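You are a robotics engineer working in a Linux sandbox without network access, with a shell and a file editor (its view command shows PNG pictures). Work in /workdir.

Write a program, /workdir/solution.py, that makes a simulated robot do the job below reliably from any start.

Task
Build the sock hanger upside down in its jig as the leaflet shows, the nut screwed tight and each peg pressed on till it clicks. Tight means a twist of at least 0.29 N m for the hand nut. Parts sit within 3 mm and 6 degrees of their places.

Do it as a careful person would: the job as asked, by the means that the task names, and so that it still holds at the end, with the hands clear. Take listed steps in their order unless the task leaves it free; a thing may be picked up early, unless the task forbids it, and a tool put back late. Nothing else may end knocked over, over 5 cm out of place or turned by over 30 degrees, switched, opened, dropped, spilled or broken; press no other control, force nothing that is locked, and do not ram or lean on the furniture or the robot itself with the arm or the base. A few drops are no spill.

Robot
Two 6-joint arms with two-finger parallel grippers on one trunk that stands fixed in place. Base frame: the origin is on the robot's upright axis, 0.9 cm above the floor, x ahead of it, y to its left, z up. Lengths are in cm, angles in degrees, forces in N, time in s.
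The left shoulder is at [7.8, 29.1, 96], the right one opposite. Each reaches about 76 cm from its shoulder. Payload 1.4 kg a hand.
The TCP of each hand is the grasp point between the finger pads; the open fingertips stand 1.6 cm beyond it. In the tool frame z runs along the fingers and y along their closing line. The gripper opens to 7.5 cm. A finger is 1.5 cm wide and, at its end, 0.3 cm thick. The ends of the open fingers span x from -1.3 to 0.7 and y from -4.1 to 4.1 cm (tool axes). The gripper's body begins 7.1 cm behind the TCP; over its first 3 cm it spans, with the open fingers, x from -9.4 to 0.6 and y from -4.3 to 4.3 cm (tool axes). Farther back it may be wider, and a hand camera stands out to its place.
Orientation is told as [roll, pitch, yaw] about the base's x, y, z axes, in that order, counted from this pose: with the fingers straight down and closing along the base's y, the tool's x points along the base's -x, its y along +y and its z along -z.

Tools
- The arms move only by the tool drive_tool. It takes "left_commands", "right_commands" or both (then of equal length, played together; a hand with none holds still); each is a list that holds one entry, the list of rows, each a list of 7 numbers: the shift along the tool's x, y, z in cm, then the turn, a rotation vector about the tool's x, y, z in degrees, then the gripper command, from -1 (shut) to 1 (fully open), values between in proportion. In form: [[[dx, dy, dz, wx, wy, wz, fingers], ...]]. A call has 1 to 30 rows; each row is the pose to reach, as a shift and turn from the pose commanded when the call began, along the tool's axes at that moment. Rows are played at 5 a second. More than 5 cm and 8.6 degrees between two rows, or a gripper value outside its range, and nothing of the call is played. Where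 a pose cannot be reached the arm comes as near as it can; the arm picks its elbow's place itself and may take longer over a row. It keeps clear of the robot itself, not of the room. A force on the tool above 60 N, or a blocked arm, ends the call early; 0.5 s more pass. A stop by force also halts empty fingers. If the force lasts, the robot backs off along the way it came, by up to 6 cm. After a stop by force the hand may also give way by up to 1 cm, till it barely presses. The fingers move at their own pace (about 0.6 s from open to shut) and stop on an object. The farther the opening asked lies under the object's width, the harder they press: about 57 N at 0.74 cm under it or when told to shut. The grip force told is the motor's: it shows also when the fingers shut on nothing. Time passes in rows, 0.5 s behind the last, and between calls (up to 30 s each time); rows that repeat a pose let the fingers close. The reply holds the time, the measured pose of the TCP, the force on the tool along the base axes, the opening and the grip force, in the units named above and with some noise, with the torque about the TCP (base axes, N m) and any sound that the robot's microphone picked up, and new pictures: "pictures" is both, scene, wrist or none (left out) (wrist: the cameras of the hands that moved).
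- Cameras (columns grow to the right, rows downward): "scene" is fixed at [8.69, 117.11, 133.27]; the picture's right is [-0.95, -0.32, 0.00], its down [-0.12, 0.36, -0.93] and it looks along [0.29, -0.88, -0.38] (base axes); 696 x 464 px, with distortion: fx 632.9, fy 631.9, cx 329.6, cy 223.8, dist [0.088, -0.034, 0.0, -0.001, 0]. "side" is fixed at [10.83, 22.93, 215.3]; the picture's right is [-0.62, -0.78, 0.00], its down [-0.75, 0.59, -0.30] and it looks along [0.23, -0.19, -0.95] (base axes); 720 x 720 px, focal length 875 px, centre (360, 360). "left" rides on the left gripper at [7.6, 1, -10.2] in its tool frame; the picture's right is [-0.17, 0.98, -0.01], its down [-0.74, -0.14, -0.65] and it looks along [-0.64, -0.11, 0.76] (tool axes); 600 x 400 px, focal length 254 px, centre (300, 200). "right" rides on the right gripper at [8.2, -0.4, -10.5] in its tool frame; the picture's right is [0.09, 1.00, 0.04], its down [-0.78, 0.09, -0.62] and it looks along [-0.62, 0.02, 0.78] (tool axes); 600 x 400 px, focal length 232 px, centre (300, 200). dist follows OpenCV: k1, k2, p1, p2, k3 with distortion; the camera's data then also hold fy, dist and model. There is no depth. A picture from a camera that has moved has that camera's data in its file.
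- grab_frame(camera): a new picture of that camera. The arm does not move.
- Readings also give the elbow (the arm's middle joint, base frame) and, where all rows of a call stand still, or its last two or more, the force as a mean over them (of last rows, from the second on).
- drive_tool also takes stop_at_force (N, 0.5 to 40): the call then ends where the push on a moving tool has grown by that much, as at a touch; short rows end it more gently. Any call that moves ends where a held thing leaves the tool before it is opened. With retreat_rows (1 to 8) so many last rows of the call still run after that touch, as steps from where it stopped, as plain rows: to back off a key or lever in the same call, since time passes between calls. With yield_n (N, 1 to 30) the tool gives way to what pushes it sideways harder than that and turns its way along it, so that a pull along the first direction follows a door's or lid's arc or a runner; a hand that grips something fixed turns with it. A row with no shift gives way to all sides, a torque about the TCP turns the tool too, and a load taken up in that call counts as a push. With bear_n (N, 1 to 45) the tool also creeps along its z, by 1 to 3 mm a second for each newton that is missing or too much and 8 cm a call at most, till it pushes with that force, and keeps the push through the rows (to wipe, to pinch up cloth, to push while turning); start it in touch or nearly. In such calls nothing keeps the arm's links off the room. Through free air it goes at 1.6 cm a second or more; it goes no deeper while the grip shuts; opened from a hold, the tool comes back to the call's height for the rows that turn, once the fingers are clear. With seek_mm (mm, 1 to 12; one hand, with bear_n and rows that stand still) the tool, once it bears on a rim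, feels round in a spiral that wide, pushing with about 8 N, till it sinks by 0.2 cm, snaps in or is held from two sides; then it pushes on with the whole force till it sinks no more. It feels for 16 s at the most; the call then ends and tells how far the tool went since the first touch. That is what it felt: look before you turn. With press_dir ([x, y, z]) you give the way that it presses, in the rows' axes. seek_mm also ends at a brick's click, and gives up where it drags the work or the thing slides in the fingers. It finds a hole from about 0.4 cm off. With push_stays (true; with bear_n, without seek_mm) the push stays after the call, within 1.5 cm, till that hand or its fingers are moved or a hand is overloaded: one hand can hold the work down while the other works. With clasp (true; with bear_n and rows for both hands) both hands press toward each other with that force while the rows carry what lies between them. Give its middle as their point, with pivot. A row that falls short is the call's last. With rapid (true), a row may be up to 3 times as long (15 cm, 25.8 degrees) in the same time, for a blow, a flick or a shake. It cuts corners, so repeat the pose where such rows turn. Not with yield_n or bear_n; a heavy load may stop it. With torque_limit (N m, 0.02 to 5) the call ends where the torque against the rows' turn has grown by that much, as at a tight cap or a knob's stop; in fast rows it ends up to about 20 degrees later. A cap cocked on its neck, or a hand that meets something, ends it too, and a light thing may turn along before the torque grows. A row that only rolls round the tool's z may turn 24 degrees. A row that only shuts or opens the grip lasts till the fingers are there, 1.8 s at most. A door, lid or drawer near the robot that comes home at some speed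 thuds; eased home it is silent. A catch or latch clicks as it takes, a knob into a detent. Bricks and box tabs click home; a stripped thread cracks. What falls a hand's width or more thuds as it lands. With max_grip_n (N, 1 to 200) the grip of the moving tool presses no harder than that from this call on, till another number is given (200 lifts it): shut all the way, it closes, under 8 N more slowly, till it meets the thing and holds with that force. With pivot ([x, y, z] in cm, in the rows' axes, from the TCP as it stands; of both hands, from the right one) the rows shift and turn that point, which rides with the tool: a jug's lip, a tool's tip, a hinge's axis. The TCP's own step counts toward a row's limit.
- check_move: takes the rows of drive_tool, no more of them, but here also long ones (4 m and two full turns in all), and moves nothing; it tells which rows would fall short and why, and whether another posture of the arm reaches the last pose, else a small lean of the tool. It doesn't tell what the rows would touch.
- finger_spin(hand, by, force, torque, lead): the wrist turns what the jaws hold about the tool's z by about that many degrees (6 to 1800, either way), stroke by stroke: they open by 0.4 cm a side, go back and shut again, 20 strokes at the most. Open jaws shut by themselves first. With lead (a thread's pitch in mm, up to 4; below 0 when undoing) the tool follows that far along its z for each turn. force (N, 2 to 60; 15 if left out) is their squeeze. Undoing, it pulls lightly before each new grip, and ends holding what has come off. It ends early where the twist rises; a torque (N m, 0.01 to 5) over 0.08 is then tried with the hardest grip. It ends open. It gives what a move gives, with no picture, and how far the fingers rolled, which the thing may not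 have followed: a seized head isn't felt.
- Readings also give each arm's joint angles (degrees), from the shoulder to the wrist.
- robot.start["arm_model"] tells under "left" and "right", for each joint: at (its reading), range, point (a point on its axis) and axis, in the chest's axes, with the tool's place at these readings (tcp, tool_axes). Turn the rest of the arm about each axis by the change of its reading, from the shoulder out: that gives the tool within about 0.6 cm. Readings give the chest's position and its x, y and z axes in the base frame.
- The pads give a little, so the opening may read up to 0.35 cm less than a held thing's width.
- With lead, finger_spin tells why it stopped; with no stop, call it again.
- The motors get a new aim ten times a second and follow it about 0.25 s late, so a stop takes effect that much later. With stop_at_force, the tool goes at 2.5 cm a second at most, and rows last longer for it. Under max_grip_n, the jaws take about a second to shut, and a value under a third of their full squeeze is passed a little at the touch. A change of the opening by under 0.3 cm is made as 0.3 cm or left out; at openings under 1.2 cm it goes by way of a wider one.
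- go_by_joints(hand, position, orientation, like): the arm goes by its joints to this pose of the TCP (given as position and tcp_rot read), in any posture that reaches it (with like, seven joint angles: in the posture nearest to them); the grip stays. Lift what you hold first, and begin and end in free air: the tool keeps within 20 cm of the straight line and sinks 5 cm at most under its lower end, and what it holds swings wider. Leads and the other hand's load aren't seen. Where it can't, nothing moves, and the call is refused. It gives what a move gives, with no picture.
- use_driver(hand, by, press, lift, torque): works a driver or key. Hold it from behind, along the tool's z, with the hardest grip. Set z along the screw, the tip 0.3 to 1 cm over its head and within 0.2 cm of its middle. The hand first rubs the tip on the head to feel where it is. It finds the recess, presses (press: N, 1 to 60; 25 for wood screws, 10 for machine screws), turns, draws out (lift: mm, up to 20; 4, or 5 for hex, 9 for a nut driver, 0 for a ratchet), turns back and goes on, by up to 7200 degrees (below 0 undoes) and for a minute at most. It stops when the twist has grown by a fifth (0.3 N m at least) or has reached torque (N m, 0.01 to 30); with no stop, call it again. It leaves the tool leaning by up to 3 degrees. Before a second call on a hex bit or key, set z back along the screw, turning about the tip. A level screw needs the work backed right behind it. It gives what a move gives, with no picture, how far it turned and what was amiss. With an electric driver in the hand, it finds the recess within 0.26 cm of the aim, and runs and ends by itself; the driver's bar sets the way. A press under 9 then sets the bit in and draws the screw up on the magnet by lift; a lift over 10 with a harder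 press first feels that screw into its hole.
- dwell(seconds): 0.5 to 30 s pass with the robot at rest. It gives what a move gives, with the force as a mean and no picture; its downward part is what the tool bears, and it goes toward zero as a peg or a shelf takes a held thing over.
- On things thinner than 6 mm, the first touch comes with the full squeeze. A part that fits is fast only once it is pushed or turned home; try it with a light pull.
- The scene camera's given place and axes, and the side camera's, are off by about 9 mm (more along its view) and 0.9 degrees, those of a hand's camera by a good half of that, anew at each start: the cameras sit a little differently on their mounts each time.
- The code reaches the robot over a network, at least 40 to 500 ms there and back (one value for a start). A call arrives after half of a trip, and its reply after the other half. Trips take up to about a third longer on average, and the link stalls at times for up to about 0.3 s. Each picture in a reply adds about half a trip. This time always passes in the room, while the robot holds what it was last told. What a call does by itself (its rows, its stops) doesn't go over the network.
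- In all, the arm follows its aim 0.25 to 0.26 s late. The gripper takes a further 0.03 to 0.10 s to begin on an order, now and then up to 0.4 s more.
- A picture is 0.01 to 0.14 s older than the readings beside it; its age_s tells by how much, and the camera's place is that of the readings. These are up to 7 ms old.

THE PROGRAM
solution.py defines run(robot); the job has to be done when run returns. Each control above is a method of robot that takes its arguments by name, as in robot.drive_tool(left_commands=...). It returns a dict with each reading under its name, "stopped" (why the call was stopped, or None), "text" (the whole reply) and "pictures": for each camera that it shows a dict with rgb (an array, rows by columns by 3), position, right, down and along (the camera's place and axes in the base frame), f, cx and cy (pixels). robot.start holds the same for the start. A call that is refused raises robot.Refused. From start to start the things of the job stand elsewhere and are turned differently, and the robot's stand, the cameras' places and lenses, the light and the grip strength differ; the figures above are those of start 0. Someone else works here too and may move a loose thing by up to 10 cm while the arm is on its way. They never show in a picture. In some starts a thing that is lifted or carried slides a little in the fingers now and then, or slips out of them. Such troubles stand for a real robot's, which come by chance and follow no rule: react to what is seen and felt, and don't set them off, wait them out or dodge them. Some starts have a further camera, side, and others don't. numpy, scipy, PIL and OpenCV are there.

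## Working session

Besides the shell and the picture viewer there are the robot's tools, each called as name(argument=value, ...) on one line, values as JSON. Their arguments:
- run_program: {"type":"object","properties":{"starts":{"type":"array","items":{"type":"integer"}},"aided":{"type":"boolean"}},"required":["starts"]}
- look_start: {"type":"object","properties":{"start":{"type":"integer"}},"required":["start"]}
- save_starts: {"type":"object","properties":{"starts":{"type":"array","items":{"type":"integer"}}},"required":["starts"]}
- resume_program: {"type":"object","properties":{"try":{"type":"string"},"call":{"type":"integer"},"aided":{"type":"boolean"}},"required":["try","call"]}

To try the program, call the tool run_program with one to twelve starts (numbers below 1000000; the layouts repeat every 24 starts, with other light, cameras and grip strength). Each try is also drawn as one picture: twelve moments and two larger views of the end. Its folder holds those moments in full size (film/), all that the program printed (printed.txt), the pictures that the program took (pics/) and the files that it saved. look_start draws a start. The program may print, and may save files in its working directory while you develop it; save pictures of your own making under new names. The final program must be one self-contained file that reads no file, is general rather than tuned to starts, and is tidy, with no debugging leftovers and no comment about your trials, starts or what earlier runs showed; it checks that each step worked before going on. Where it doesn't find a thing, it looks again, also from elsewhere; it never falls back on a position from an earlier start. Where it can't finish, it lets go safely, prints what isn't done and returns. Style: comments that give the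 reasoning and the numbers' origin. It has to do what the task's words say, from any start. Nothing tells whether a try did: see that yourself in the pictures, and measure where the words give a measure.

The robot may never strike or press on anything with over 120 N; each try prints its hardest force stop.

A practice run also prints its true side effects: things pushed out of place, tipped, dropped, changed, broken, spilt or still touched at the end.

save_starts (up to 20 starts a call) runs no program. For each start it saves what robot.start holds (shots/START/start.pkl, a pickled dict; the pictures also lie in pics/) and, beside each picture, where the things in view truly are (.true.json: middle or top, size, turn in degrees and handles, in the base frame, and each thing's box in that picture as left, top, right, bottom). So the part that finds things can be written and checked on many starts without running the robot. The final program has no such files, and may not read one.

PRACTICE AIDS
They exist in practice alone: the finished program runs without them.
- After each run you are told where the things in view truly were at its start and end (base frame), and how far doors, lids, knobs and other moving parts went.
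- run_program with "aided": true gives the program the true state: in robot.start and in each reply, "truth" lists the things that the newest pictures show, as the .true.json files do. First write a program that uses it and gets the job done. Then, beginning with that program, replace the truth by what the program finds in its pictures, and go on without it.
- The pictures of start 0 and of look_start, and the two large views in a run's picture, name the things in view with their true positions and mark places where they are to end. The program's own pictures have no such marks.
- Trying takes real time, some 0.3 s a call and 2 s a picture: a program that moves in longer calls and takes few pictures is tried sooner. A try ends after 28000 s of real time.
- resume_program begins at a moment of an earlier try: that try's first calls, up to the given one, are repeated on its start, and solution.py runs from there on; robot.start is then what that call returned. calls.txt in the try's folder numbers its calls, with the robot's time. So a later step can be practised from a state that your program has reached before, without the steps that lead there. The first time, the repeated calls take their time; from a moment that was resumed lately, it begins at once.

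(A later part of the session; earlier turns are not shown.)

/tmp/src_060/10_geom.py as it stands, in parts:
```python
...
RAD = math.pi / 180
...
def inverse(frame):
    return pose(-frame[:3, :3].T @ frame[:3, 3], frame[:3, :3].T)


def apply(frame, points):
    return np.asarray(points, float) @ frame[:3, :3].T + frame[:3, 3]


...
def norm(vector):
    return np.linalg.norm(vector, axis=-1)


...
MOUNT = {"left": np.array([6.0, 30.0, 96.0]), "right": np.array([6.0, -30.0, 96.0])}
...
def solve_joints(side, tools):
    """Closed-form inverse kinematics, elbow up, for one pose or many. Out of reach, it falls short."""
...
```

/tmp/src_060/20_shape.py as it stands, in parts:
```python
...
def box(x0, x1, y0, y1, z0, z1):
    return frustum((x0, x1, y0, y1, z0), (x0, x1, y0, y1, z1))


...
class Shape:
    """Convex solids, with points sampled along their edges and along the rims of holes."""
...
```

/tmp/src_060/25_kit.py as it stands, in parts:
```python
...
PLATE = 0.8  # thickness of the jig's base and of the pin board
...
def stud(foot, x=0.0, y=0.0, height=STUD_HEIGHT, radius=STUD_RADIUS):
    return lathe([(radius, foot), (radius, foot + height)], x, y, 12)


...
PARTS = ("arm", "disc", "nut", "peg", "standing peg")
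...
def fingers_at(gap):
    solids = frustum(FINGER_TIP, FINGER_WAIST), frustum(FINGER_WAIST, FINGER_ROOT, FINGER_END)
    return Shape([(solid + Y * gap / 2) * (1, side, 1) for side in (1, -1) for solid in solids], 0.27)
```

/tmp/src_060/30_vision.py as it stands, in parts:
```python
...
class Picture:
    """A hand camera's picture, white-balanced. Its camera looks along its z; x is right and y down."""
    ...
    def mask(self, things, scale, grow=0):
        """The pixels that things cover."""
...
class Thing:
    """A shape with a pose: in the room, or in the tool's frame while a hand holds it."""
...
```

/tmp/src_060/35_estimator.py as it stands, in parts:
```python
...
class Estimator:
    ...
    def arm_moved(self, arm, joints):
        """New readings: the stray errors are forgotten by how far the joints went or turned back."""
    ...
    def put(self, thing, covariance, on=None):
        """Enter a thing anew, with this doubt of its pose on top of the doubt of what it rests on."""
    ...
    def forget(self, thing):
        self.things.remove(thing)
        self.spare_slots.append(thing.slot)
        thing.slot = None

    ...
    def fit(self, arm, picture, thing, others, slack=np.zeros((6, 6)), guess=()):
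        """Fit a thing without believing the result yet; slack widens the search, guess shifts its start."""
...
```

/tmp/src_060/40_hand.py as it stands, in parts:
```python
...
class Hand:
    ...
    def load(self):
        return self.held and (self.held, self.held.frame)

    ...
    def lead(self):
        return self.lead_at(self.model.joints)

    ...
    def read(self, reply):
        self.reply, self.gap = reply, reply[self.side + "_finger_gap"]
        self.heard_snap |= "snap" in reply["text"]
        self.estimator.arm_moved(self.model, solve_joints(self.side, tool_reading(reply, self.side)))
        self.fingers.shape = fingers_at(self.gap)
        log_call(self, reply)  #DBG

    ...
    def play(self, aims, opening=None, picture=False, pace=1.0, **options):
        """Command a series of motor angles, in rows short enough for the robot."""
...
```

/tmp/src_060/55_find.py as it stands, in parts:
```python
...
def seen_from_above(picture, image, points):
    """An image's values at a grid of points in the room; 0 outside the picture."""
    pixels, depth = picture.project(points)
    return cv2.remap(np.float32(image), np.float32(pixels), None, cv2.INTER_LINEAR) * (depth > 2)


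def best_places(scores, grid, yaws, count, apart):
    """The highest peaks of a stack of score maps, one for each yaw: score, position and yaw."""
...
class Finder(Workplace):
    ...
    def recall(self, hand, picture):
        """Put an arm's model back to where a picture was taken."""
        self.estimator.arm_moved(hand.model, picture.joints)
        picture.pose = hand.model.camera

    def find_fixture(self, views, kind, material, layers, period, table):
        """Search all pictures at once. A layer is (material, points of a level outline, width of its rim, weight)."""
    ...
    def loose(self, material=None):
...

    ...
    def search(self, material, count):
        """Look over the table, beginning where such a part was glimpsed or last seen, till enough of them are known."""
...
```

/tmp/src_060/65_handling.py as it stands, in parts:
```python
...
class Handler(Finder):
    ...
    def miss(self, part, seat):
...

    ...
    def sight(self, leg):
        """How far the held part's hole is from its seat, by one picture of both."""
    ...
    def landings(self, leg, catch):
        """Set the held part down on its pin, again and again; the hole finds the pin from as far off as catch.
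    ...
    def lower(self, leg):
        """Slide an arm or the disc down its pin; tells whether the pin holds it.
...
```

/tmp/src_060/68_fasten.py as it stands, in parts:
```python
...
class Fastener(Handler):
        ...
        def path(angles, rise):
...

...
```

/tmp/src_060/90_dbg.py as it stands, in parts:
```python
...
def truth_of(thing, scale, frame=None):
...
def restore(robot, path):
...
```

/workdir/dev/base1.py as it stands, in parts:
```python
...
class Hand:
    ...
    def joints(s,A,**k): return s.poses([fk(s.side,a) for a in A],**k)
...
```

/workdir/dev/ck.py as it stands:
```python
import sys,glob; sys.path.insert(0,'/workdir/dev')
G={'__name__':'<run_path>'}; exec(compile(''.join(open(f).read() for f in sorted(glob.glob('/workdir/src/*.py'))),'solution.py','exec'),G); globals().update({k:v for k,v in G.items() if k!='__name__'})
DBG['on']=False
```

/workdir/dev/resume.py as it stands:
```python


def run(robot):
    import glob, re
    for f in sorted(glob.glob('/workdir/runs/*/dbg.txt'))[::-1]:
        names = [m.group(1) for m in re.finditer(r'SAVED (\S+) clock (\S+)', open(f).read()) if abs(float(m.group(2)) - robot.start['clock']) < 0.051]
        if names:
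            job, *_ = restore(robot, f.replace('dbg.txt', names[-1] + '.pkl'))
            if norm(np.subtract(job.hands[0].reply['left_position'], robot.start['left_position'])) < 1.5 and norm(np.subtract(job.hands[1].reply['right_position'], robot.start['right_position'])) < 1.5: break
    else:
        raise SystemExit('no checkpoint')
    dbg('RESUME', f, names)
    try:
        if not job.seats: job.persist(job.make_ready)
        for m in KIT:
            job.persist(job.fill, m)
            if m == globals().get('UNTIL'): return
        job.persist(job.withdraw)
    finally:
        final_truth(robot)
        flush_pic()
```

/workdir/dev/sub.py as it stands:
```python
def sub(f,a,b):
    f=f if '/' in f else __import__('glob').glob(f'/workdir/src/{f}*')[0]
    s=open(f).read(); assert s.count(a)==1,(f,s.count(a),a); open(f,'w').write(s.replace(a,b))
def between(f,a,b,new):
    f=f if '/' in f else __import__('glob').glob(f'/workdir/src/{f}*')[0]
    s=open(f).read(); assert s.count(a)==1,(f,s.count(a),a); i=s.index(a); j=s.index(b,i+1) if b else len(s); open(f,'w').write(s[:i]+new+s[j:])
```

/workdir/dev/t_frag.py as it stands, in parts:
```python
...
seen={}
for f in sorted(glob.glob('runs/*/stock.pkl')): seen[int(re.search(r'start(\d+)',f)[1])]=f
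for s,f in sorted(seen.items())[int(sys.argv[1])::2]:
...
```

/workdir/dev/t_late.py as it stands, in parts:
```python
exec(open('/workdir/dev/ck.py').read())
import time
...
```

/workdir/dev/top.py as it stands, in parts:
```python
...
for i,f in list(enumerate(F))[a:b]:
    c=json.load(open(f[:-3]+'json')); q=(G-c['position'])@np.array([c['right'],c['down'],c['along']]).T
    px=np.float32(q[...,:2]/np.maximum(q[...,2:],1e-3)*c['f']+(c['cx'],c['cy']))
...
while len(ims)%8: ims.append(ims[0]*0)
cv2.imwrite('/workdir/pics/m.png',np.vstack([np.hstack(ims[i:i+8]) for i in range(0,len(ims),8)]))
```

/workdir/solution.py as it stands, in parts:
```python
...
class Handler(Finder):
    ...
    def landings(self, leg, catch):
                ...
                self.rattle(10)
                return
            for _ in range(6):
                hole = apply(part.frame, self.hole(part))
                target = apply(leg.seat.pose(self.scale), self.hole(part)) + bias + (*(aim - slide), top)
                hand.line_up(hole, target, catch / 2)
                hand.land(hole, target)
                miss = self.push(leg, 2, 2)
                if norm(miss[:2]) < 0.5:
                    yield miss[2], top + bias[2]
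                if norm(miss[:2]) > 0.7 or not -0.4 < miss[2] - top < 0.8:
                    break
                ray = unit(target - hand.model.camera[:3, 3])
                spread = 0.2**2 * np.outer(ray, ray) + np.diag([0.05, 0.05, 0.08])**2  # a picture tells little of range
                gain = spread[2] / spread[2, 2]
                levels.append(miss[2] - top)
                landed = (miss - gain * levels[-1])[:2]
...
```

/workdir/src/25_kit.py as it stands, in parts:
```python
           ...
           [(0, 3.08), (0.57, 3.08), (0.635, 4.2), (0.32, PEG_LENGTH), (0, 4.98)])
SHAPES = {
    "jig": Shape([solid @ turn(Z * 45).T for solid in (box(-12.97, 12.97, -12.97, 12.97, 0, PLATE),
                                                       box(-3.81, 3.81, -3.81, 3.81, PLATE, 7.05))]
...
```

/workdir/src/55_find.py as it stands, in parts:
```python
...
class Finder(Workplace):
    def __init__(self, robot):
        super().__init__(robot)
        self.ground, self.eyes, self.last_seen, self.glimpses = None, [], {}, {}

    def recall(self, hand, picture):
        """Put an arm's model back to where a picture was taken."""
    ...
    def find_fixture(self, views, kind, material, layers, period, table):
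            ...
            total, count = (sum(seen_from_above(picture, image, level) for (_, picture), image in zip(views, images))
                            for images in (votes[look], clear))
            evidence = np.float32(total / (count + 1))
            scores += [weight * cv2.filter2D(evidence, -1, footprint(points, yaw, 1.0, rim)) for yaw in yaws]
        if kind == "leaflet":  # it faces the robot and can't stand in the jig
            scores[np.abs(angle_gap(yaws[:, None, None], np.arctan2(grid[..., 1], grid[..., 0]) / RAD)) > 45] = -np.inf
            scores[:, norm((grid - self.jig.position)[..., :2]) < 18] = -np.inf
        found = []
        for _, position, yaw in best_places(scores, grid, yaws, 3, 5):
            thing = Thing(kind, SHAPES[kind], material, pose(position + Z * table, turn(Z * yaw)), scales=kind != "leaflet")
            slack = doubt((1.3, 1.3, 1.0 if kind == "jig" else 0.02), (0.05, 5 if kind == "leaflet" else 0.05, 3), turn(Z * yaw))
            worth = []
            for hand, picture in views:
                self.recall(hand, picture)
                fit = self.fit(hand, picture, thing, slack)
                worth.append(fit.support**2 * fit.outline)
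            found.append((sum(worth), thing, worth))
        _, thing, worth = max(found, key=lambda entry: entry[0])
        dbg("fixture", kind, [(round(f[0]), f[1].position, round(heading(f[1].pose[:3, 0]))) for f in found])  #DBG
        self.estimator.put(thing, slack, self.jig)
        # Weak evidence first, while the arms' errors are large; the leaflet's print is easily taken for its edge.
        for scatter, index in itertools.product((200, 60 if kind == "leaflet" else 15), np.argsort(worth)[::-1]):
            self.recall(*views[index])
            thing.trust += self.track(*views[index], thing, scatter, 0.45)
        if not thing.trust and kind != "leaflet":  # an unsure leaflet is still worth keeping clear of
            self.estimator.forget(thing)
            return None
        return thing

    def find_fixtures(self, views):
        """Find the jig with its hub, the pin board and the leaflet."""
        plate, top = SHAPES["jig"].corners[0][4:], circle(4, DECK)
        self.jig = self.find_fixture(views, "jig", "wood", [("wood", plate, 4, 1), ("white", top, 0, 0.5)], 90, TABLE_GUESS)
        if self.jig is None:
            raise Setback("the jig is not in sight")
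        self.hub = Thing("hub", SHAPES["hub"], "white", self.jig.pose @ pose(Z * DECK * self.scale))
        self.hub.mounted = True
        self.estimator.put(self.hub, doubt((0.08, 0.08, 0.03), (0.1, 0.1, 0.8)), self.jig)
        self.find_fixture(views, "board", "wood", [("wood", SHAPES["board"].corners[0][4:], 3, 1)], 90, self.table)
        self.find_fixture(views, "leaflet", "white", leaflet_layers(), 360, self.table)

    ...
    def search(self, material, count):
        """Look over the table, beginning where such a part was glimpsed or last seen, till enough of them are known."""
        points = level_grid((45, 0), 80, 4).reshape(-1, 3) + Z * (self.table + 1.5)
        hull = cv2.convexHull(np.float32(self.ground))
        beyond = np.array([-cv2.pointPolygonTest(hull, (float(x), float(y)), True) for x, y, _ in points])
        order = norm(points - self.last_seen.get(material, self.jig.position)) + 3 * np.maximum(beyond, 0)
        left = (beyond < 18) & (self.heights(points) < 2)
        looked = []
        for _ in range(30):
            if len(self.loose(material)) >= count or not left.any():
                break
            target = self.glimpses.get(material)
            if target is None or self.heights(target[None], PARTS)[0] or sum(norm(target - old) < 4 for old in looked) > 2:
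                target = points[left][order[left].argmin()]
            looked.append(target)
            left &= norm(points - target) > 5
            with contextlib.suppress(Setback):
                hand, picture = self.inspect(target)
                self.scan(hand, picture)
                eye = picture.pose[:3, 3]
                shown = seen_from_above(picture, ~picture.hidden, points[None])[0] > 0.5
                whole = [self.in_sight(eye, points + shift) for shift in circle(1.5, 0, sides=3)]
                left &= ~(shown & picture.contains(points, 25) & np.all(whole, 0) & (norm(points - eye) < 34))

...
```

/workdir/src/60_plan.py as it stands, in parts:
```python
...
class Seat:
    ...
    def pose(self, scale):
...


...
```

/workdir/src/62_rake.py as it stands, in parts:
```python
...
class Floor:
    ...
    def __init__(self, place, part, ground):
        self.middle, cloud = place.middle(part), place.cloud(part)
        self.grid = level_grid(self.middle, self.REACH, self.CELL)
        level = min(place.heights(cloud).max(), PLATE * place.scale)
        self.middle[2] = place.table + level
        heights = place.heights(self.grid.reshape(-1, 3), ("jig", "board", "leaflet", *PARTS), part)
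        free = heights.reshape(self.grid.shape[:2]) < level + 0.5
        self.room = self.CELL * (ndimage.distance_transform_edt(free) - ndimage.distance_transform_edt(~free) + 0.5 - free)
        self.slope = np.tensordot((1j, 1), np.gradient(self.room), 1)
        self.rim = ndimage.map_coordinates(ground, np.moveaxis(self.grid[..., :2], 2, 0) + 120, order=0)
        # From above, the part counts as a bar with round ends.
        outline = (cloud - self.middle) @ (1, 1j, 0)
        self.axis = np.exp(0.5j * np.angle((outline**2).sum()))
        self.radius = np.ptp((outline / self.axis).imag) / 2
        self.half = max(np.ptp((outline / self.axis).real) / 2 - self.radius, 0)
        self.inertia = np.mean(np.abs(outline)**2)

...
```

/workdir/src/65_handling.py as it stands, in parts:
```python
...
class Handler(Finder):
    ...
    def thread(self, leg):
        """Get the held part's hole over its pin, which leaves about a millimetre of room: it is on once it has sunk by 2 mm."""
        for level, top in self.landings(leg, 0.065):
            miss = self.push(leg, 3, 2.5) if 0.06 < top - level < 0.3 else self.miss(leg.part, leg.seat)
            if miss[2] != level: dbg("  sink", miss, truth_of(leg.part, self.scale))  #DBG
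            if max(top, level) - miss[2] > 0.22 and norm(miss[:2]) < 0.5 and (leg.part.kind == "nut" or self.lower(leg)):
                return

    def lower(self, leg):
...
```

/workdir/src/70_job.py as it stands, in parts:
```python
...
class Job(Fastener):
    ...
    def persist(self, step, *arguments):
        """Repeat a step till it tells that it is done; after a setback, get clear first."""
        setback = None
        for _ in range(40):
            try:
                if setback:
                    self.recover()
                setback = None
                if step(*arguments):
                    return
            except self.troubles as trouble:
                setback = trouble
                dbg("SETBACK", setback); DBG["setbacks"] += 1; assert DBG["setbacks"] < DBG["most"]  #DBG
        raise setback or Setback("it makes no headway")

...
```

```bash
cd /workdir; ls shots | sort -n | tr '\n' ' '; cat > dev/mosaic.py <<'E'
import sys,glob,cv2,json,numpy as np,re
exec(open('/workdir/dev/ck.py').read())
seen={}
for f in sorted(glob.glob('runs/*/stock.pkl')): seen[int(re.search(r'start(\d+)',f)[1])%24]=f
ims=[]
for s,f in sorted(seen.items()):
    W,=restore(None,f); b=[t for t in W.things if t.kind=='board']
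    if not b: print(s,'no board'); continue
    b=b[0]; best=None
    for p in glob.glob(f.replace('stock.pkl','pics/0[01]*_right.png')):
        c=json.load(open(p[:-3]+'json')); q=np.array([c['right'],c['down'],c['along']])@(b.position-c['position']); px=q[:2]/q[2]*c['f']+(c['cx'],c['cy']); r=13*c['f']/q[2]
        if q[2]>0 and r<px[0]<600-r and r*.8<px[1]<230 and (not best or r>best[0]): best=(r,px,p)
    if best:
        r,px,p=best; im=cv2.resize(cv2.getRectSubPix(cv2.imread(p),(int(2*r),)*2,tuple(map(float,px))),(160,160),interpolation=cv2.INTER_CUBIC); cv2.putText(im,str(s),(3,155),0,0.5,(0,255,255),1); ims.append(im)
while len(ims)%8: ims.append(ims[0]*0)
cv2.imwrite('/workdir/pics/m.png',np.vstack([np.hstack(ims[i:i+8]) for i in range(0,len(ims),8)]))
E
python dev/mosaic.py
```

```text
0 1 2 3 4 5 6 7 8 9 10 11 12 13 14 15 16 17 18 19 24 25 26 27 28 29 30 31 32 33 34 35 36 37 38 39 40 41 42 43 
```

View /workdir/pics/m.png

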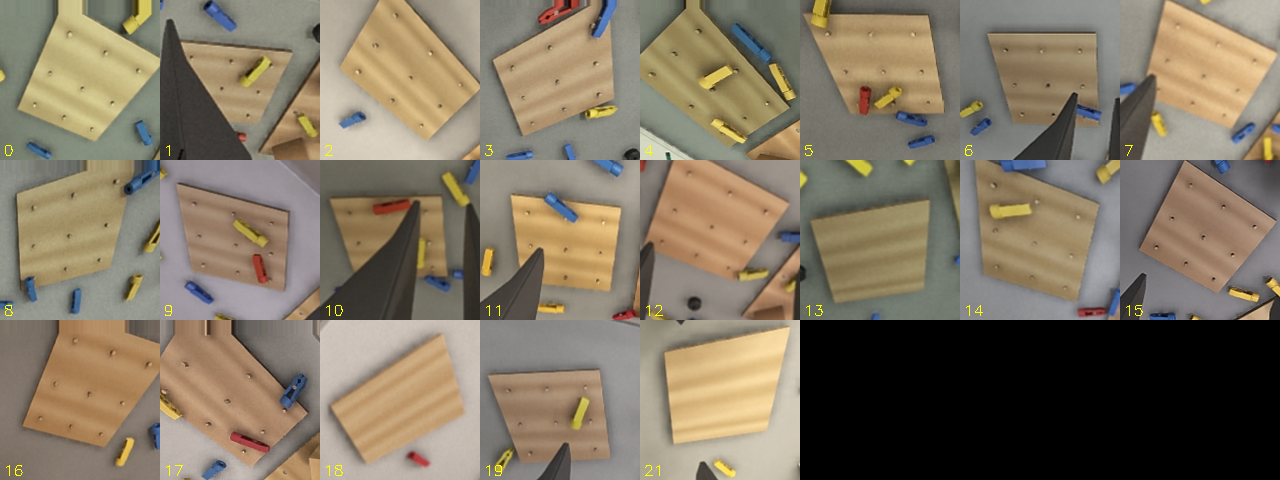

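```bash
cd /workdir; python - <<'E'
import re
exec(open('/workdir/dev/ck.py').read())
done=set()
for f in sorted(glob.glob('runs/0[456]*/*.pkl'))[::-1]:
    s=int(re.search(r'start(\d+)',f)[1])%24
    if s in (13,18,21,9) and s not in done:
        W,*_=restore(None,f)
        for h in W.hands:
            for t in h.reply.get('truth') or ():
                if t['name']=='pin board' and s not in done: done.add(s); print(f,t['tilt'],t['centre'],t['foot_top_z'],[(b.position,b.trust) for b in W.things if b.kind=='board'])
E
sed -n 1,38p src/20_shape.py; grep -n "class Thing" -A22 src/*.py | cut -d- -f3- | head -30; grep -n '"board"' src/*.py | cut -c1-60
```

```text
runs/061_start85/ready1.pkl 180 [59.4, -23.0, 75.3] [74.4, 76.1] [(array([ 58.87, -22.98,  74.66]), 18.0)]
runs/061_start21/stock.pkl 180 [31.1, -47.7, 74.6] [73.8, 75.5] [(array([ 31.76, -48.04,  73.78]), 8.0)]
runs/052_start81/yellow3.0.pkl 0 [49.2, -15.8, 74.3] [73.5, 75.0] [(array([ 49.24, -15.36,  73.46]), 16.0)]
runs/052_start66/stock.pkl 180 [55.3, -34.6, 74.1] [73.3, 74.8] [(array([ 54.66, -35.24,  73.36]), 20.0)]
# ---------------------------------------------------------------------------
# Shapes: every thing is a union of convex solids. The same solids give the
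# edges to fit in pictures, what hides what, and the room the hands must keep.
# ---------------------------------------------------------------------------

def circle(radius, z, x=0.0, y=0.0, sides=24):
    angles = np.arange(sides) * 2 * math.pi / sides
    return np.stack([x + radius * np.cos(angles), y + radius * np.sin(angles), np.full(sides, z)], 1)


def lathe(profile, x=0.0, y=0.0, sides=24):
    """A solid of revolution, as a stack of rings, from (radius, height) pairs."""
    return np.array([circle(radius, z, x, y, sides) for radius, z in profile])


def frustum(*levels):
    """A stack of rectangles, each given as (x0, x1, y0, y1, z)."""
    return np.array([[(x0, y0, z), (x1, y0, z), (x1, y1, z), (x0, y1, z)] for x0, x1, y0, y1, z in levels], float)


def box(x0, x1, y0, y1, z0, z1):
    return frustum((x0, x1, y0, y1, z0), (x0, x1, y0, y1, z1))


def slab(outline, half_width):
    """An outline in the x-z plane, drawn out along y."""
    return np.array([[(x, y, z) for x, z in outline] for y in (-half_width, half_width)], float)


def four_times(solid, first=0):
    return [solid @ turn(Z * (first + 90 * k)).T for k in range(4)]


class Shape:
    """Convex solids, with points sampled along their edges and along the rims of holes."""

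    def __init__(self, solids, step, rims=()):
        self.corners = [solid.reshape(-1, 3) for solid in solids]
src/30_vision.py:99:class Thing:
    """A shape with a pose: in the room, or in the tool's frame while a hand holds it."""

    def __init__(self, kind, shape, material, frame, holder=None, scales=True):
        self.kind, self.shape, self.material = kind, shape, material
        self.frame, self.holder, self.scales = frame, holder, scales
        self.slot = None  # its rows in the estimator
        self.tints = {}  # its colour as each camera sees it
        self.mounted = False
        self.trust = self.bias = 0.0  # the evidence that it is there, and that it lies this way round

    @property
    def pose(self):
        return self.frame if self.holder is None else self.holder.pose @ self.frame

    @property
    def position(self):
        return self.pose[:3, 3]


class Fit:
    """A thing's model pulled onto the edges in a picture.

src/25_kit.py:35:    "board": Shape([box(-8.15, 8.15, -8.15,
src/55_find.py:112:        self.find_fixture(views, "board",
src/55_find.py:115:    def heights(self, points, kinds=("jig
src/55_find.py:130:        even = np.ptp(self.heights(apply(
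src/55_find.py:267:            if thing.kind in ("jig", "boa
src/60_plan.py:159:        if not place.heights(apply(hand.s
src/62_rake.py:19:        heights = place.heights(self.grid.
```

```bash
cd /workdir; python - <<'E'
exec(open('/workdir/dev/sub.py').read())
between('25','''    "board": Shape(''','''    "leaflet"''','''    "board": Shape(BOARD, 0.47),
''')
sub('25','''SHAPES = {
''','''BOARD = [box(-8.15, 8.15, -8.15, 8.15, 0, PLATE)] + [stud(PLATE, x, y, 0.7, 0.245) for x in (-5.48, 0, 5.48) for y in (-5.48, 0, 5.48)]
UPTURNED_BOARD = Shape([solid * (1, -1, -1) + Z * (PLATE + 0.7) for solid in BOARD], 0.47)
SHAPES = {
''')
sub('55','''        for _, position, yaw in best_places(scores, grid, yaws, 3, 5):
            thing = Thing(kind, SHAPES[kind], material,''','''        shapes = [SHAPES[kind]] + [UPTURNED_BOARD] * (kind == "board")
        for (_, position, yaw), shape in itertools.product(best_places(scores, grid, yaws, 3, 5), shapes):
            thing = Thing(kind, shape, material,''')
sub('55','''        self.ground, self.eyes, self.last_seen, self.glimpses = None, [], {}, {}
''','''        self.ground, self.eyes, self.last_seen, self.glimpses = None, [], {}, {}
        self.looks_left = 0  # for searching, in the job's present step
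''')
sub('55','''            if len(self.loose(material)) >= count or not left.any():
                break
''','''            if len(self.loose(material)) >= count or not left.any() or not self.looks_left:
                break
            self.looks_left -= 1
''')
sub('70','''        setback = None
        for _ in range(40):''','''        setback, self.looks_left = None, 120
        for _ in range(40):''')
sub('65','''norm(miss[:2]) < 0.5 and (leg.part.kind == "nut" or self.lower(leg)):
                return
''','''norm(miss[:2]) < 0.5 and (self.hooked if leg.part.kind == "nut" else self.lower)(leg):
                return

    def hooked(self, leg):
        """Whether the screw holds the nut when that is drawn aside with about 2 N, still pushed down; off its top, it slides."""
        hand, before = leg.hand, self.miss(leg.part, leg.seat)
        aim, step = hand.aim, 1.3 / norm((leg.part.position - MOUNT[hand.side])[:2]) / RAD
        hand.play([np.array([hand.model.joints[0] + hand.lead[1, 0] + step, *aim[1:]])], picture=True)
        slide = self.sight(leg) - before
        dbg("  hooked", before, slide, truth_of(leg.part, self.scale), "BASE", truth_of(leg.seat.base, self.scale))  #DBG
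        hand.play([aim])
        return norm(slide[:2]) < 0.35
''')
E
ls dev; grep -ln "find_fixtures" dev/*; sed -n '/^class Picture/,/def project/p' src/30_vision.py
```

```text
alltruth.pkl
base0.py
base1.py
blk.py
brief.py
build.py
callof.sh
ck.py
dims.json
dims.py
dims_it.py
exp1.py
exp1_run.py
exp2.py
exp3.py
exp4.py
exp5.py
exp6.py
exp7.py
exp8.py
exp9.py
exp_truth.py
explore1.py
finger_ba.py
fitcal.py
hold_arm.pkl
hold_peg.pkl
holdset.pkl
holdset.py
leads.py
lean.sh
lib.py
mont.py
mosaic.py
offline.py
ortho.py
p.py
pegs.py
plans.sh
plot.py
ready.py
resume.py
resume2.py
run1.py
showlog.py
span.sh
story.sh
sub.py
t_21.py
t_21b.py
t_21c.py
t_brute.py
t_drag.py
t_find.py
t_fingers.py
t_frag.py
t_hold.py
t_hold2.py
t_hover.py
t_late.py
t_lift.py
t_plan.py
t_seat.py
t_spot.py
t_stick.py
t_tilt.py
t_touch.py
t_twist.py
t_under.py
t_yaw.py
top.py
unpick.py
unused.py
v.py
dev/t_find.py
dev/t_plan.py
class Picture:
    """A hand camera's picture, white-balanced. Its camera looks along its z; x is right and y down."""

    def __init__(self, data, gains, model):
        rgb = np.ascontiguousarray(data["rgb"])
        self.focal = np.array([data["f"], data.get("fy", data["f"])], float)
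        self.centre = np.array([data["cx"], data["cy"]]) - 0.5  # pixel middles lie at whole numbers here
        if np.any(data.get("dist", 0)):
            matrix = np.array([[self.focal[0], 0, self.centre[0]], [0, self.focal[1], self.centre[1]], [0, 0, 1]])
            rgb = cv2.undistort(rgb, matrix, np.asarray(data["dist"], float))
        self.rgb = rgb.astype(np.float32) * np.float32(gains)
        self.size = np.array(rgb.shape[1::-1])
        self.pose, self.joints, self.hidden = model.camera, model.joints, None

    def project(self, points):
```

```bash
cd /workdir; cat > dev/t_board.py <<'E'
import re,json,os
exec(open('/workdir/dev/ck.py').read())
seen={}
for f in sorted(glob.glob('runs/0[456]*/stock.pkl')): seen[int(re.search(r'start(\d+)',f)[1])]=f
pick=[s for s in sorted(seen) if s%24 in (13,18,21) or s>=62]
for s in pick[int(sys.argv[1])::2]:
    f=seen[s]; W,=restore(None,f); views=[]
    for t in list(W.things):
        if t.kind=='board' or t.kind in PARTS or t.kind=='leaflet': W.estimator.forget(t)
    F=sorted(glob.glob(f.replace('stock.pkl','pics/0[01]*_*t.png')))
    for p in F:
        n=int(os.path.basename(p)[:3])
        if n not in (2,4,5,6,7,8,9,11,12,13,14,15): continue
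        hand=W.hands['right' in p]; c=json.load(open(p[:-3]+'json')); c['rgb']=cv2.imread(p)[...,::-1]
        u,_,v=np.linalg.svd(np.transpose([c['right'],c['down'],c['along']]))
        W.estimator.arm_moved(hand.model,solve_joints(hand.side,pose(c['position'],u@v)@inverse(hand.model.bracket)))
        hand.fingers.shape=fingers_at(7.5)
        pic=Picture(c,hand.gains,hand.model); pic.hidden=pic.mask([hand.fingers,hand.palm],1.0,3); views.append((hand,pic))
    out=[]; G['dbg']=lambda *a: out.append(a) if a[0]=='fixture' else None
    b=W.find_fixture(views,'board','wood',[('wood',SHAPES['board'].corners[0][4:],3,1)],90,W.table)
    print(s,s%24 in (13,18,21),b and b.shape is UPTURNED_BOARD,[e[0] for e in out[0][2]][:2],b and (b.position,b.trust),flush=True)
E
(python dev/t_board.py 0 > /tmp/f0.txt 2>&1 & python dev/t_board.py 1 > /tmp/f1.txt 2>&1; wait); sort -n /tmp/f0.txt /tmp/f1.txt
```

```text
18 True False [783, 758] (array([ 54.39, -35.26,  73.03]), 10.0)
21 True True [676, 734] (array([ 31.48, -47.9 ,  73.73]), 6.0)
42 True True [792, 803] (array([ 53.4 , -34.61,  73.29]), 12.0)
61 True True [661, 688] (array([ 59.18, -23.02,  74.03]), 14.0)
62 False False [876, 865] (array([ 32.07, -30.56,  74.02]), 8.0)
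63 False False [752, 726] (array([ 23.1 , -54.87,  74.07]), 6.0)
64 False False [1015, 979] (array([ 39.7 , -43.26,  73.22]), 6.0)
65 False False [595, 576] (array([ 39.61, -27.22,  73.19]), 10.0)
66 True True [882, 883] (array([ 54.06, -35.  ,  73.28]), 12.0)
67 False False [1088, 1086] (array([ 42.6 , -35.42,  74.31]), 10.0)
72 False False [949, 939] (array([ 51.03, -23.14,  73.45]), 12.0)
73 False True [790, 796] (array([ 47.16, -35.8 ,  74.38]), 8.0)
74 False False [823, 820] (array([ 39.1 , -24.53,  74.29]), 10.0)
75 False True [632, 678] (array([ 41.36, -40.44,  74.37]), 8.0)
76 False True [962, 972] (array([ 44.63, -21.67,  73.43]), 14.0)
77 False False [809, 791] (array([ 38.32, -35.9 ,  73.8 ]), 10.0)
78 False True [884, 889] (array([ 42.28, -26.38,  74.14]), 10.0)
79 False False [710, 685] (array([ 46.42, -27.26,  74.4 ]), 10.0)
80 False True [1006, 997] (array([ 41.92, -36.32,  73.52]), 11.0)
81 False True [788, 800] (array([ 49.06, -15.35,  73.27]), 8.0)
82 False False [820, 814] (array([ 52.46, -21.87,  74.36]), 12.0)
83 False False [876, 854] (array([ 45.01, -32.66,  73.71]), 10.0)
84 False True [653, 658] (array([ 43.57, -23.57,  73.97]), 12.0)
85 True True [983, 989] (array([ 58.39, -22.93,  74.52]), 12.0)
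```

```bash
cd /workdir; python - <<'E'
exec(open('/workdir/dev/sub.py').read())
sub('55','''        shapes = [SHAPES[kind]] + [UPTURNED_BOARD] * (kind == "board")
        for (_, position, yaw), shape in itertools.product(best_places(scores, grid, yaws, 3, 5), shapes):
            thing = Thing(kind, shape, material,''','''        for _, position, yaw in best_places(scores, grid, yaws, 3, 5):
            thing = Thing(kind, SHAPES[kind], material,''')
sub('55','''        self.estimator.put(thing, slack, self.jig)
        # Weak evidence first, while''','''        if kind == "board" and not self.shows_pins([views[index] for index in np.argsort(worth)[-3:]], thing, slack):
            thing.shape = UPTURNED_BOARD
        self.estimator.put(thing, slack, self.jig)
        # Weak evidence first, while''')
sub('55','''    def find_fixtures(self''','''    def shows_pins(self, views, board, slack):
        """Whether the board has dark specks where its pins should be, and none between them."""
        pins, specks = np.array([solid.mean((0, 1)) for solid in BOARD[1:]]) * self.scale, ([], [])
        for hand, picture in views:
            self.recall(hand, picture)
            frame, patch = self.fit(hand, picture, board, slack).pose, np.ones((7, 7))
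            dark = cv2.dilate(cv2.morphologyEx(picture.rgb[..., 0], cv2.MORPH_BLACKHAT, patch), patch)
            for found, points in zip(specks, (pins, pins * (0.5, 0.5, 1))):
                found += filter(None, seen_from_above(picture, (dark + 1) * ~picture.hidden, apply(frame, points)[None])[0])
        dbg("pins", [np.median(s) for s in specks])  #DBG
        return not all(specks) or np.median(specks[0]) > 2 * np.median(specks[1])

    def find_fixtures(self''')
E
sed -i "s/a\[0\]=='fixture'/a[0]=='pins'/; s/\[e\[0\] for e in out\[0\]\[2\]\]\[:2\]/np.round(out[0][1])/" dev/t_board.py
(python dev/t_board.py 0 > /tmp/f0.txt 2>&1 & python dev/t_board.py 1 > /tmp/f1.txt 2>&1; wait); sort -n /tmp/f0.txt /tmp/f1.txt | cut -c1-28 | paste - - -; cat dev/resume2.py | head -5; cat dev/build.py
```

```text
18 True True [15. 14.] (arra	21 True False [11.  5.] (arr	42 True True [13. 13.] (arra
61 True True [10.  6.] (arra	62 False False [49. 10.] (ar	63 False False [96.  7.] (ar
64 False False [71.  6.] (ar	65 False False [93.  9.] (ar	66 True True [10. 10.] (arra
67 False False [80.  6.] (ar	72 False False [73. 10.] (ar	73 False False [81. 10.] (ar
74 False False [65.  7.] (ar	75 False False [86.  9.] (ar	76 False False [46. 17.] (ar
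77 False False [95.  9.] (ar	78 False False [56. 10.] (ar	79 False False [50.  9.] (ar
80 False False [86. 11.] (ar	81 False False [72. 16.] (ar	82 False False [62. 13.] (ar
83 False False [94.  6.] (ar	84 False False [53. 11.] (ar	85 True True [11.  9.] (arra

def run(robot):
    job, *_ = restore(robot, '/workdir/runs/042_start18/blue2.5.pkl')
    for hand in job.hands:
        hand.read(robot.start); hand.opening = min(hand.gap, 7.5); hand.strayed = True
import glob,sys,re
final='final' in sys.argv
extra=[a for a in sys.argv[1:] if a.endswith('.py')]
out=[]
for f in sorted(glob.glob('/workdir/src/*.py'))+extra:
    if final and '_dbg' in f: continue
    for l in open(f):
        if final and l.rstrip().endswith('#DBG'): continue
        out.append(l)
s=''.join(out).rstrip()+'\n'
compile(s,'solution.py','exec')
open('/workdir/solution.py','w').write(s); print(s.count('\n'),'lines')
```

```bash
cd /workdir; python - <<'E'
exec(open('/workdir/dev/sub.py').read())
sub('55','''np.median(specks[0]) > 2 * np.median(specks[1])''','''np.median(specks[0]) - np.median(specks[1]) > 15  # of 255: pins give 30 to 90, grain under 10''')
E
(cat dev/resume.py | sed 's/^        if not job.seats: job.persist(job.make_ready)$/        job.looks_left = 120; job.fill("dark"); return/') > dev/resume_nut.py; tail -9 dev/resume_nut.py; python dev/build.py dev/resume_nut.py
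```

```text
    try:
        job.looks_left = 120; job.fill("dark"); return
        for m in KIT:
            job.persist(job.fill, m)
            if m == globals().get('UNTIL'): return
        job.persist(job.withdraw)
    finally:
        final_truth(robot)
        flush_pic()
3005 lines
```

resume_program(try="052_start84", call=183, aided=true)

```text
start 84: the program ran to its end; ended at 394 s after 26 calls; force stops 0; side effects: none; picture: runs/063_start84/film.png
truly, at the start (base frame, cm): hanger arm middle [43.6, 36.5, 75.0], turned -109.0 degrees; hanger arm middle [49.4, 30.6, 75.0], turned -94.0 degrees; hanger arm middle [57.4, 36.4, 75.0], turned -121.0 degrees; hanger arm middle [59.1, 18.1, 75.0], turned 173.0 degrees; clamp disc middle [67.1, 25.7, 74.3], turned 103.0 degrees; swivel peg middle [68.1, -29.7, 74.6], turned -121.0 degrees; swivel peg middle [68.5, -21.1, 74.6], turned 57.0 degrees; swivel peg middle [49.3, -6.9, 75.7], turned 161.0 degrees; swivel peg middle [42.3, -38.6, 74.6], turned 131.0 degrees; swivel peg middle [28.3, -24.0, 74.6], turned 167.0 degrees; swivel peg middle [41.3, -10.2, 75.3], turned -104.0 degrees; swivel peg middle [50.8, -14.8, 75.0], turned 102.0 degrees; swivel peg middle [37.0, 12.5, 74.6], turned 20.0 degrees; hand nut middle [61.6, -23.6, 75.2], turned -18.0 degrees; swivel peg middle [34.7, -35.2, 74.6], turned 173.0 degrees; pin board middle [43.4, -24.1, 74.7], turned -102.0 degrees
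truly, at the end (base frame, cm): hanger arm middle [57.7, -5.1, 83.1], turned -57.0 degrees; hanger arm middle [60.3, 8.0, 83.1], turned 33.0 degrees; hanger arm middle [44.5, -2.2, 83.1], turned -148.0 degrees; hanger arm middle [47.4, 10.8, 83.1], turned 122.0 degrees; clamp disc middle [52.5, 2.8, 83.6], turned 92.0 degrees; swivel peg middle [68.1, -29.7, 74.6], turned -121.0 degrees; swivel peg middle [68.5, -21.1, 74.6], turned 57.0 degrees; swivel peg middle [54.9, -41.2, 74.6], turned -151.0 degrees; swivel peg middle [42.3, -38.6, 74.6], turned 131.0 degrees; swivel peg middle [28.3, -24.0, 74.6], turned 167.0 degrees; swivel peg middle [41.3, -10.2, 75.3], turned -104.0 degrees; swivel peg middle [50.8, -14.8, 75.0], turned 102.0 degrees; swivel peg middle [37.0, 12.5, 74.6], turned 20.0 degrees; hand nut middle [52.5, 2.8, 86.1], turned -29.0 degrees; swivel peg middle [34.7, -35.2, 74.6], turned 173.0 degrees; hanger hub middle [52.5, 2.8, 80.1], turned -102.0 degrees
```

```bash
cd /workdir; grep -E "hooked|  land|  sink|hover|CONFIRM" runs/063_start84/dbg.txt | cut -c1-230; echo; grep -h -A0 -E "^PICK nut.*seat|^  (land|sink)|^SAVED dark0.5" runs/05[12]_start*/dbg.txt | awk '/^PICK nut/{on=1; printf "\n"} /^SAVED/{on=0} on&&/land|sink/{gsub(/\[ /,"["); printf "%s %s; ", $1,$4}' | cut -c1-150
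```

```text
  hover [-0.05 -0.16  1.69] TRUE-est [ 0.17 -0.59 -0.06] tilt 1/0 yaw -29.0/-10 foot [85.6, 88.4]
  land [-0.1  -0.04  0.8 ] want [0.   0.   1.29] TRUE-est [ 0.2  -0.51  0.02] tilt 1/1 yaw -29.0/-10 foot [84.8, 87.6]
   . t388.7 r hooked<thread<mount [51.71  3.35 86.65] lag [ 1.1  2.7  1.6  0.3  0.1 -0. ] F [0.4, -2.4, 8.8] gap 2.71  
  hooked [-0.1  -0.04  0.8 ] [-0.03 -0.02  0.01] TRUE-est [ 0.13 -0.53 -0.01] tilt 1/0 yaw -29.0/-10 foot [84.8, 87.6] BASE TRUE-est [ 0.01 -0.68  0.05] tilt 1/0 yaw 92.0/-11 foot [83.2, 84.3]
   . t389.7 r hooked<thread<mount [51.99  3.04 86.64] lag [-0.2  2.6  1.7  0.3  0.4 -0. ] F [-3.9, -0.7, 8.4] gap 2.71  
  CONFIRM 0.87/0.90 0.70/0.70 shift 0.03 TRUE-est [ 0.01 -0.68 -0.15] tilt 0/0 yaw -29.0/-10 foot [84.8, 87.5]


land 1.22]; land 0.93]; sink 0.93]; 
land 0.92]; 
land 0.88]; 
land 0.76]; 
land 1.24]; land 0.98]; sink 0.95]; 
land 1.03]; sink 1.01]; 
land 0.81]; 
land 0.76]; 
land 0.79]; 
land 0.74]; 
land 0.81]; 
land 0.77]; 

land 0.72]; 
land 0.83]; 
land 0.75]; 
land 0.71]; 
land 0.75]; 
land 0.65]; 
land 0.84]; 
```

```bash
cd /workdir; cat dev/resume_nut.py > dev/resume_nut2.py; cat >> dev/resume_nut2.py <<'E'


OFF = [np.array(o) for o in ((0.25, 0.17, 0), (-0.25, -0.17, 0), (-0.15, 0.22, 0), (0.2, 0.14, 0))]
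_line = Hand.line_up
Hand.line_up = lambda self, point, target, within: _line(self, point, target + (OFF.pop(0) if OFF else 0), within)


def _thread(self, leg):
    for level, top in self.landings(leg, 0.065):
        if self.hooked(leg) and self.miss(leg.part, leg.seat)[2] < top - 0.22:
            return


Handler.thread = _thread
E
python dev/build.py dev/resume_nut2.py
```

```text
3019 lines
```

resume_program(try="052_start84", call=183, aided=true)

```text
start 84: the program ran to its end; ended at 408 s after 38 calls; force stops 0; side effects: none; picture: runs/064_start84/film.png
truly, at the start (base frame, cm): hanger arm middle [43.6, 36.5, 75.0], turned -109.0 degrees; hanger arm middle [49.4, 30.6, 75.0], turned -94.0 degrees; hanger arm middle [57.4, 36.4, 75.0], turned -121.0 degrees; hanger arm middle [59.1, 18.1, 75.0], turned 173.0 degrees; clamp disc middle [67.1, 25.7, 74.3], turned 103.0 degrees; swivel peg middle [68.1, -29.7, 74.6], turned -121.0 degrees; swivel peg middle [68.5, -21.1, 74.6], turned 57.0 degrees; swivel peg middle [49.3, -6.9, 75.7], turned 161.0 degrees; swivel peg middle [42.3, -38.6, 74.6], turned 131.0 degrees; swivel peg middle [28.3, -24.0, 74.6], turned 167.0 degrees; swivel peg middle [41.3, -10.2, 75.3], turned -104.0 degrees; swivel peg middle [50.8, -14.8, 75.0], turned 102.0 degrees; swivel peg middle [37.0, 12.5, 74.6], turned 20.0 degrees; hand nut middle [61.6, -23.6, 75.2], turned -18.0 degrees; swivel peg middle [34.7, -35.2, 74.6], turned 173.0 degrees; pin board middle [43.4, -24.1, 74.7], turned -102.0 degrees
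truly, at the end (base frame, cm): hanger arm middle [57.6, -5.0, 83.1], turned -56.0 degrees; hanger arm middle [60.3, 8.0, 83.1], turned 33.0 degrees; hanger arm middle [44.5, -2.2, 83.1], turned -147.0 degrees; hanger arm middle [47.4, 10.8, 83.1], turned 122.0 degrees; clamp disc middle [52.5, 2.8, 83.6], turned 92.0 degrees; swivel peg middle [68.1, -29.7, 74.6], turned -121.0 degrees; swivel peg middle [68.5, -21.1, 74.6], turned 57.0 degrees; swivel peg middle [54.9, -41.2, 74.6], turned -151.0 degrees; swivel peg middle [42.3, -38.6, 74.6], turned 131.0 degrees; swivel peg middle [28.3, -24.0, 74.6], turned 167.0 degrees; swivel peg middle [41.3, -10.2, 75.3], turned -104.0 degrees; swivel peg middle [50.8, -14.8, 75.0], turned 102.0 degrees; swivel peg middle [37.0, 12.5, 74.6], turned 20.0 degrees; hand nut middle [52.4, 2.8, 86.1], turned -29.0 degrees; swivel peg middle [34.7, -35.2, 74.6], turned 173.0 degrees; hanger hub middle [52.4, 2.8, 80.1], turned -102.0 degrees
```

```bash
cd /workdir; grep -E "  hooked|  land|  sink|  hover|CONFIRM" $(ls -d runs/*_start84 | tail -1)/dbg.txt | cut -c1-130
```

```text
  hover [ 0.11 -0.1   2.13] TRUE-est [ 0.12 -0.55 -0.09] tilt 1/0 yaw -28.0/-10 foot [86.0, 88.8]
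  land [0.7  0.49 1.21] want [0.   0.   1.29] TRUE-est [ 0.17 -0.6  -0.08] tilt 0/2 yaw -28.0/-10 foot [85.1, 87.9]
  hover [ 0.07 -0.05  1.52] TRUE-est [ 0.2  -0.58 -0.1 ] tilt 2/0 yaw -28.0/-10 foot [85.4, 88.2]
  land [-0.18 -0.1   0.83] want [0.   0.   1.29] TRUE-est [ 0.21 -0.52 -0.03] tilt 1/1 yaw -29.0/-10 foot [84.8, 87.5]
  hooked [-0.18 -0.1   0.83] [-0.01  0.    0.01] TRUE-est [ 0.14 -0.47 -0.15] tilt 0/0 yaw -29.0/-10 foot [84.8, 87.5] BASE TRUE-e
  CONFIRM 0.90/0.92 0.67/0.68 shift 0.06 TRUE-est [-0.04 -0.67 -0.15] tilt 0/0 yaw -29.0/-11 foot [84.8, 87.5]
```

```bash
cd /workdir; sed -i 's/^OFF = .*/OFF = [np.array(o) for o in ((-0.28, 0.15, 0), (0.05, -0.33, 0), (-0.3, 0.2, 0), (0.1, -0.35, 0))]/' dev/resume_nut2.py; python dev/build.py dev/resume_nut2.py; sed -i 's/if norm(miss\[:2\]) < 0.5:$/if norm(miss[:2]) < 0.9:/' solution.py
```

```text
3019 lines
```

resume_program(try="052_start84", call=183, aided=true)

```text
start 84: the program ran to its end; ended at 440 s after 64 calls; force stops 0; side effects: none; picture: runs/065_start84/film.png
truly, at the start (base frame, cm): hanger arm middle [43.6, 36.5, 75.0], turned -109.0 degrees; hanger arm middle [49.4, 30.6, 75.0], turned -94.0 degrees; hanger arm middle [57.4, 36.4, 75.0], turned -121.0 degrees; hanger arm middle [59.1, 18.1, 75.0], turned 173.0 degrees; clamp disc middle [67.1, 25.7, 74.3], turned 103.0 degrees; swivel peg middle [68.1, -29.7, 74.6], turned -121.0 degrees; swivel peg middle [68.5, -21.1, 74.6], turned 57.0 degrees; swivel peg middle [49.3, -6.9, 75.7], turned 161.0 degrees; swivel peg middle [42.3, -38.6, 74.6], turned 131.0 degrees; swivel peg middle [28.3, -24.0, 74.6], turned 167.0 degrees; swivel peg middle [41.3, -10.2, 75.3], turned -104.0 degrees; swivel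 peg middle [50.8, -14.8, 75.0], turned 102.0 degrees; swivel peg middle [37.0, 12.5, 74.6], turned 20.0 degrees; hand nut middle [61.6, -23.6, 75.2], turned -18.0 degrees; swivel peg middle [34.7, -35.2, 74.6], turned 173.0 degrees; pin board middle [43.4, -24.1, 74.7], turned -102.0 degrees
truly, at the end (base frame, cm): hanger arm middle [57.6, -5.0, 83.1], turned -57.0 degrees; hanger arm middle [60.3, 7.9, 83.1], turned 33.0 degrees; hanger arm middle [44.5, -2.2, 83.1], turned -148.0 degrees; hanger arm middle [47.4, 10.8, 83.1], turned 122.0 degrees; clamp disc middle [52.4, 2.9, 83.6], turned 92.0 degrees; swivel peg middle [68.1, -29.7, 74.6], turned -121.0 degrees; swivel peg middle [68.5, -21.1, 74.6], turned 57.0 degrees; swivel peg middle [54.9, -41.2, 74.6], turned -151.0 degrees; swivel peg middle [42.3, -38.6, 74.6], turned 131.0 degrees; swivel peg middle [28.3, -24.0, 74.6], turned 167.0 degrees; swivel peg middle [41.3, -10.2, 75.3], turned -104.0 degrees; swivel peg middle [50.8, -14.8, 75.0], turned 102.0 degrees; swivel peg middle [37.0, 12.5, 74.6], turned 20.0 degrees; hand nut middle [52.5, 2.8, 86.1], turned -28.0 degrees; swivel peg middle [34.7, -35.2, 74.6], turned 173.0 degrees; hanger hub middle [52.5, 2.8, 80.1], turned -102.0 degrees
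```

```bash
cd /workdir; grep -E "  hooked|  land|  sink|  hover|CONFIRM|hooked<" $(ls -d runs/*_start84 | tail -1)/dbg.txt | cut -c1-130
```

```text
  hover [-0.05 -0.23  1.38] TRUE-est [ 0.17 -0.54 -0.05] tilt 2/1 yaw -29.0/-11 foot [85.3, 88.1]
  land [0.03 0.34 1.22] want [0.   0.   1.29] TRUE-est [ 0.1  -0.56 -0.08] tilt 1/1 yaw -28.0/-10 foot [85.1, 87.9]
   . t387.4 r hooked<_thread<mount [51.57  4.03 86.98] lag [0.7 2.7 0.8 2.3 0.1 0.1] F [-0.8, -1.5, 5.1] gap 2.71  
  hooked [0.03 0.34 1.22] [-0.27  0.34  0.01] TRUE-est [ 0.09 -0.52 -0.09] tilt 1/1 yaw -28.0/-9 foot [85.1, 87.9] BASE TRUE-est [
   . t388.4 r hooked<_thread<mount [51.81  3.76 86.97] lag [-0.6  2.6  0.9  2.3  0.1  0.1] F [0.6, 1.9, 6.2] gap 2.71  
  land [ 0.32 -0.19  1.23] want [0.05 0.03 1.24] TRUE-est [ 0.18 -0.6  -0.1 ] tilt 2/2 yaw -30.0/-12 foot [85.1, 88.0]
   . t400.7 r hooked<_thread<mount [51.46  4.11 86.94] lag [ 0.2  2.6  1.1  1.8  0.2 -0. ] F [0.4, -0.6, 6.5] gap 2.71  
  hooked [ 0.32 -0.19  1.23] [-0.63  0.87 -0.04] TRUE-est [ 0.13 -0.49 -0.07] tilt 2/2 yaw -29.0/-10 foot [85.0, 87.9] BASE TRUE-e
   . t401.7 r hooked<_thread<mount [51.69  3.83 86.93] lag [-1.1  2.5  1.4  1.6  0.1  0. ] F [-6.1, -3.1, 4.9] gap 2.71  
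  hover [-0.22  0.03  1.87] TRUE-est [ 0.18 -0.61 -0.15] tilt 2/1 yaw -28.0/-10 foot [85.7, 88.6]
  land [-0.14  0.23  1.22] want [-0.03 -0.02  1.24] TRUE-est [ 0.22 -0.6  -0.1 ] tilt 1/0 yaw -28.0/-10 foot [85.1, 87.9]
   . t413.1 r hooked<_thread<mount [51.14  4.35 86.97] lag [0.3 2.7 1.1 1.5 0.3 0. ] F [2.2, 0.6, 6.7] gap 2.71  
  hooked [-0.14  0.23  1.22] [-0.59  0.8  -0.  ] TRUE-est [ 0.13 -0.51 -0.1 ] tilt 1/0 yaw -27.0/-9 foot [85.1, 87.9] BASE TRUE-es
   . t414.2 r hooked<_thread<mount [51.32  4.14 86.96] lag [-0.9  2.7  1.1  1.5  0.2  0. ] F [0.5, 2.4, 6.5] gap 2.71  
  hover [0.03 0.03 2.02] TRUE-est [ 0.16 -0.59 -0.1 ] tilt 1/1 yaw -28.0/-9 foot [85.9, 88.7]
  land [ 0.29 -0.36  1.24] want [0.12 0.08 1.24] TRUE-est [ 0.22 -0.63 -0.13] tilt 2/1 yaw -28.0/-9 foot [85.1, 87.9]
   . t423.2 r hooked<_thread<mount [51.77  3.42 86.84] lag [0.6 2.6 1.4 0.7 0.1 0.2] F [0.6, -1.2, 5.9] gap 2.71  
  hooked [ 0.29 -0.36  1.24] [-0.33  0.41 -0.15] TRUE-est [ 0.18 -0.55 -0.18] tilt 2/1 yaw -28.0/-9 foot [84.9, 87.8] BASE TRUE-es
   . t424.2 r hooked<_thread<mount [51.96  3.2  86.79] lag [-0.6  2.5  1.6  0.6  0.2  0.2] F [-1.9, 0.3, 6.4] gap 2.71  
  land [-0.15 -0.02  0.87] want [0.04 0.03 1.24] TRUE-est [ 0.26 -0.5  -0.06] tilt 2/1 yaw -28.0/-9 foot [84.8, 87.6]
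   . t434.0 r hooked<_thread<mount [51.71  3.36 86.66] lag [ 1.3  2.7  1.2  1.   0.4 -0.2] F [0.3, -3.6, 8.2] gap 2.71  
  hooked [-0.15 -0.02  0.87] [-0.02 -0.    0.02] TRUE-est [ 0.3  -0.52 -0.08] tilt 2/1 yaw -28.0/-8 foot [84.8, 87.7] BASE TRUE-es
   . t435.0 r hooked<_thread<mount [51.81  3.26 86.63] lag [-0.   2.6  1.2  1.1  0.4 -0.2] F [-1.0, -1.1, 7.8] gap 2.71  
  CONFIRM 0.91/0.91 0.71/0.72 shift 0.06 TRUE-est [ 0.12 -0.72 -0.15] tilt 0/0 yaw -28.0/-9 foot [84.8, 87.5]
```

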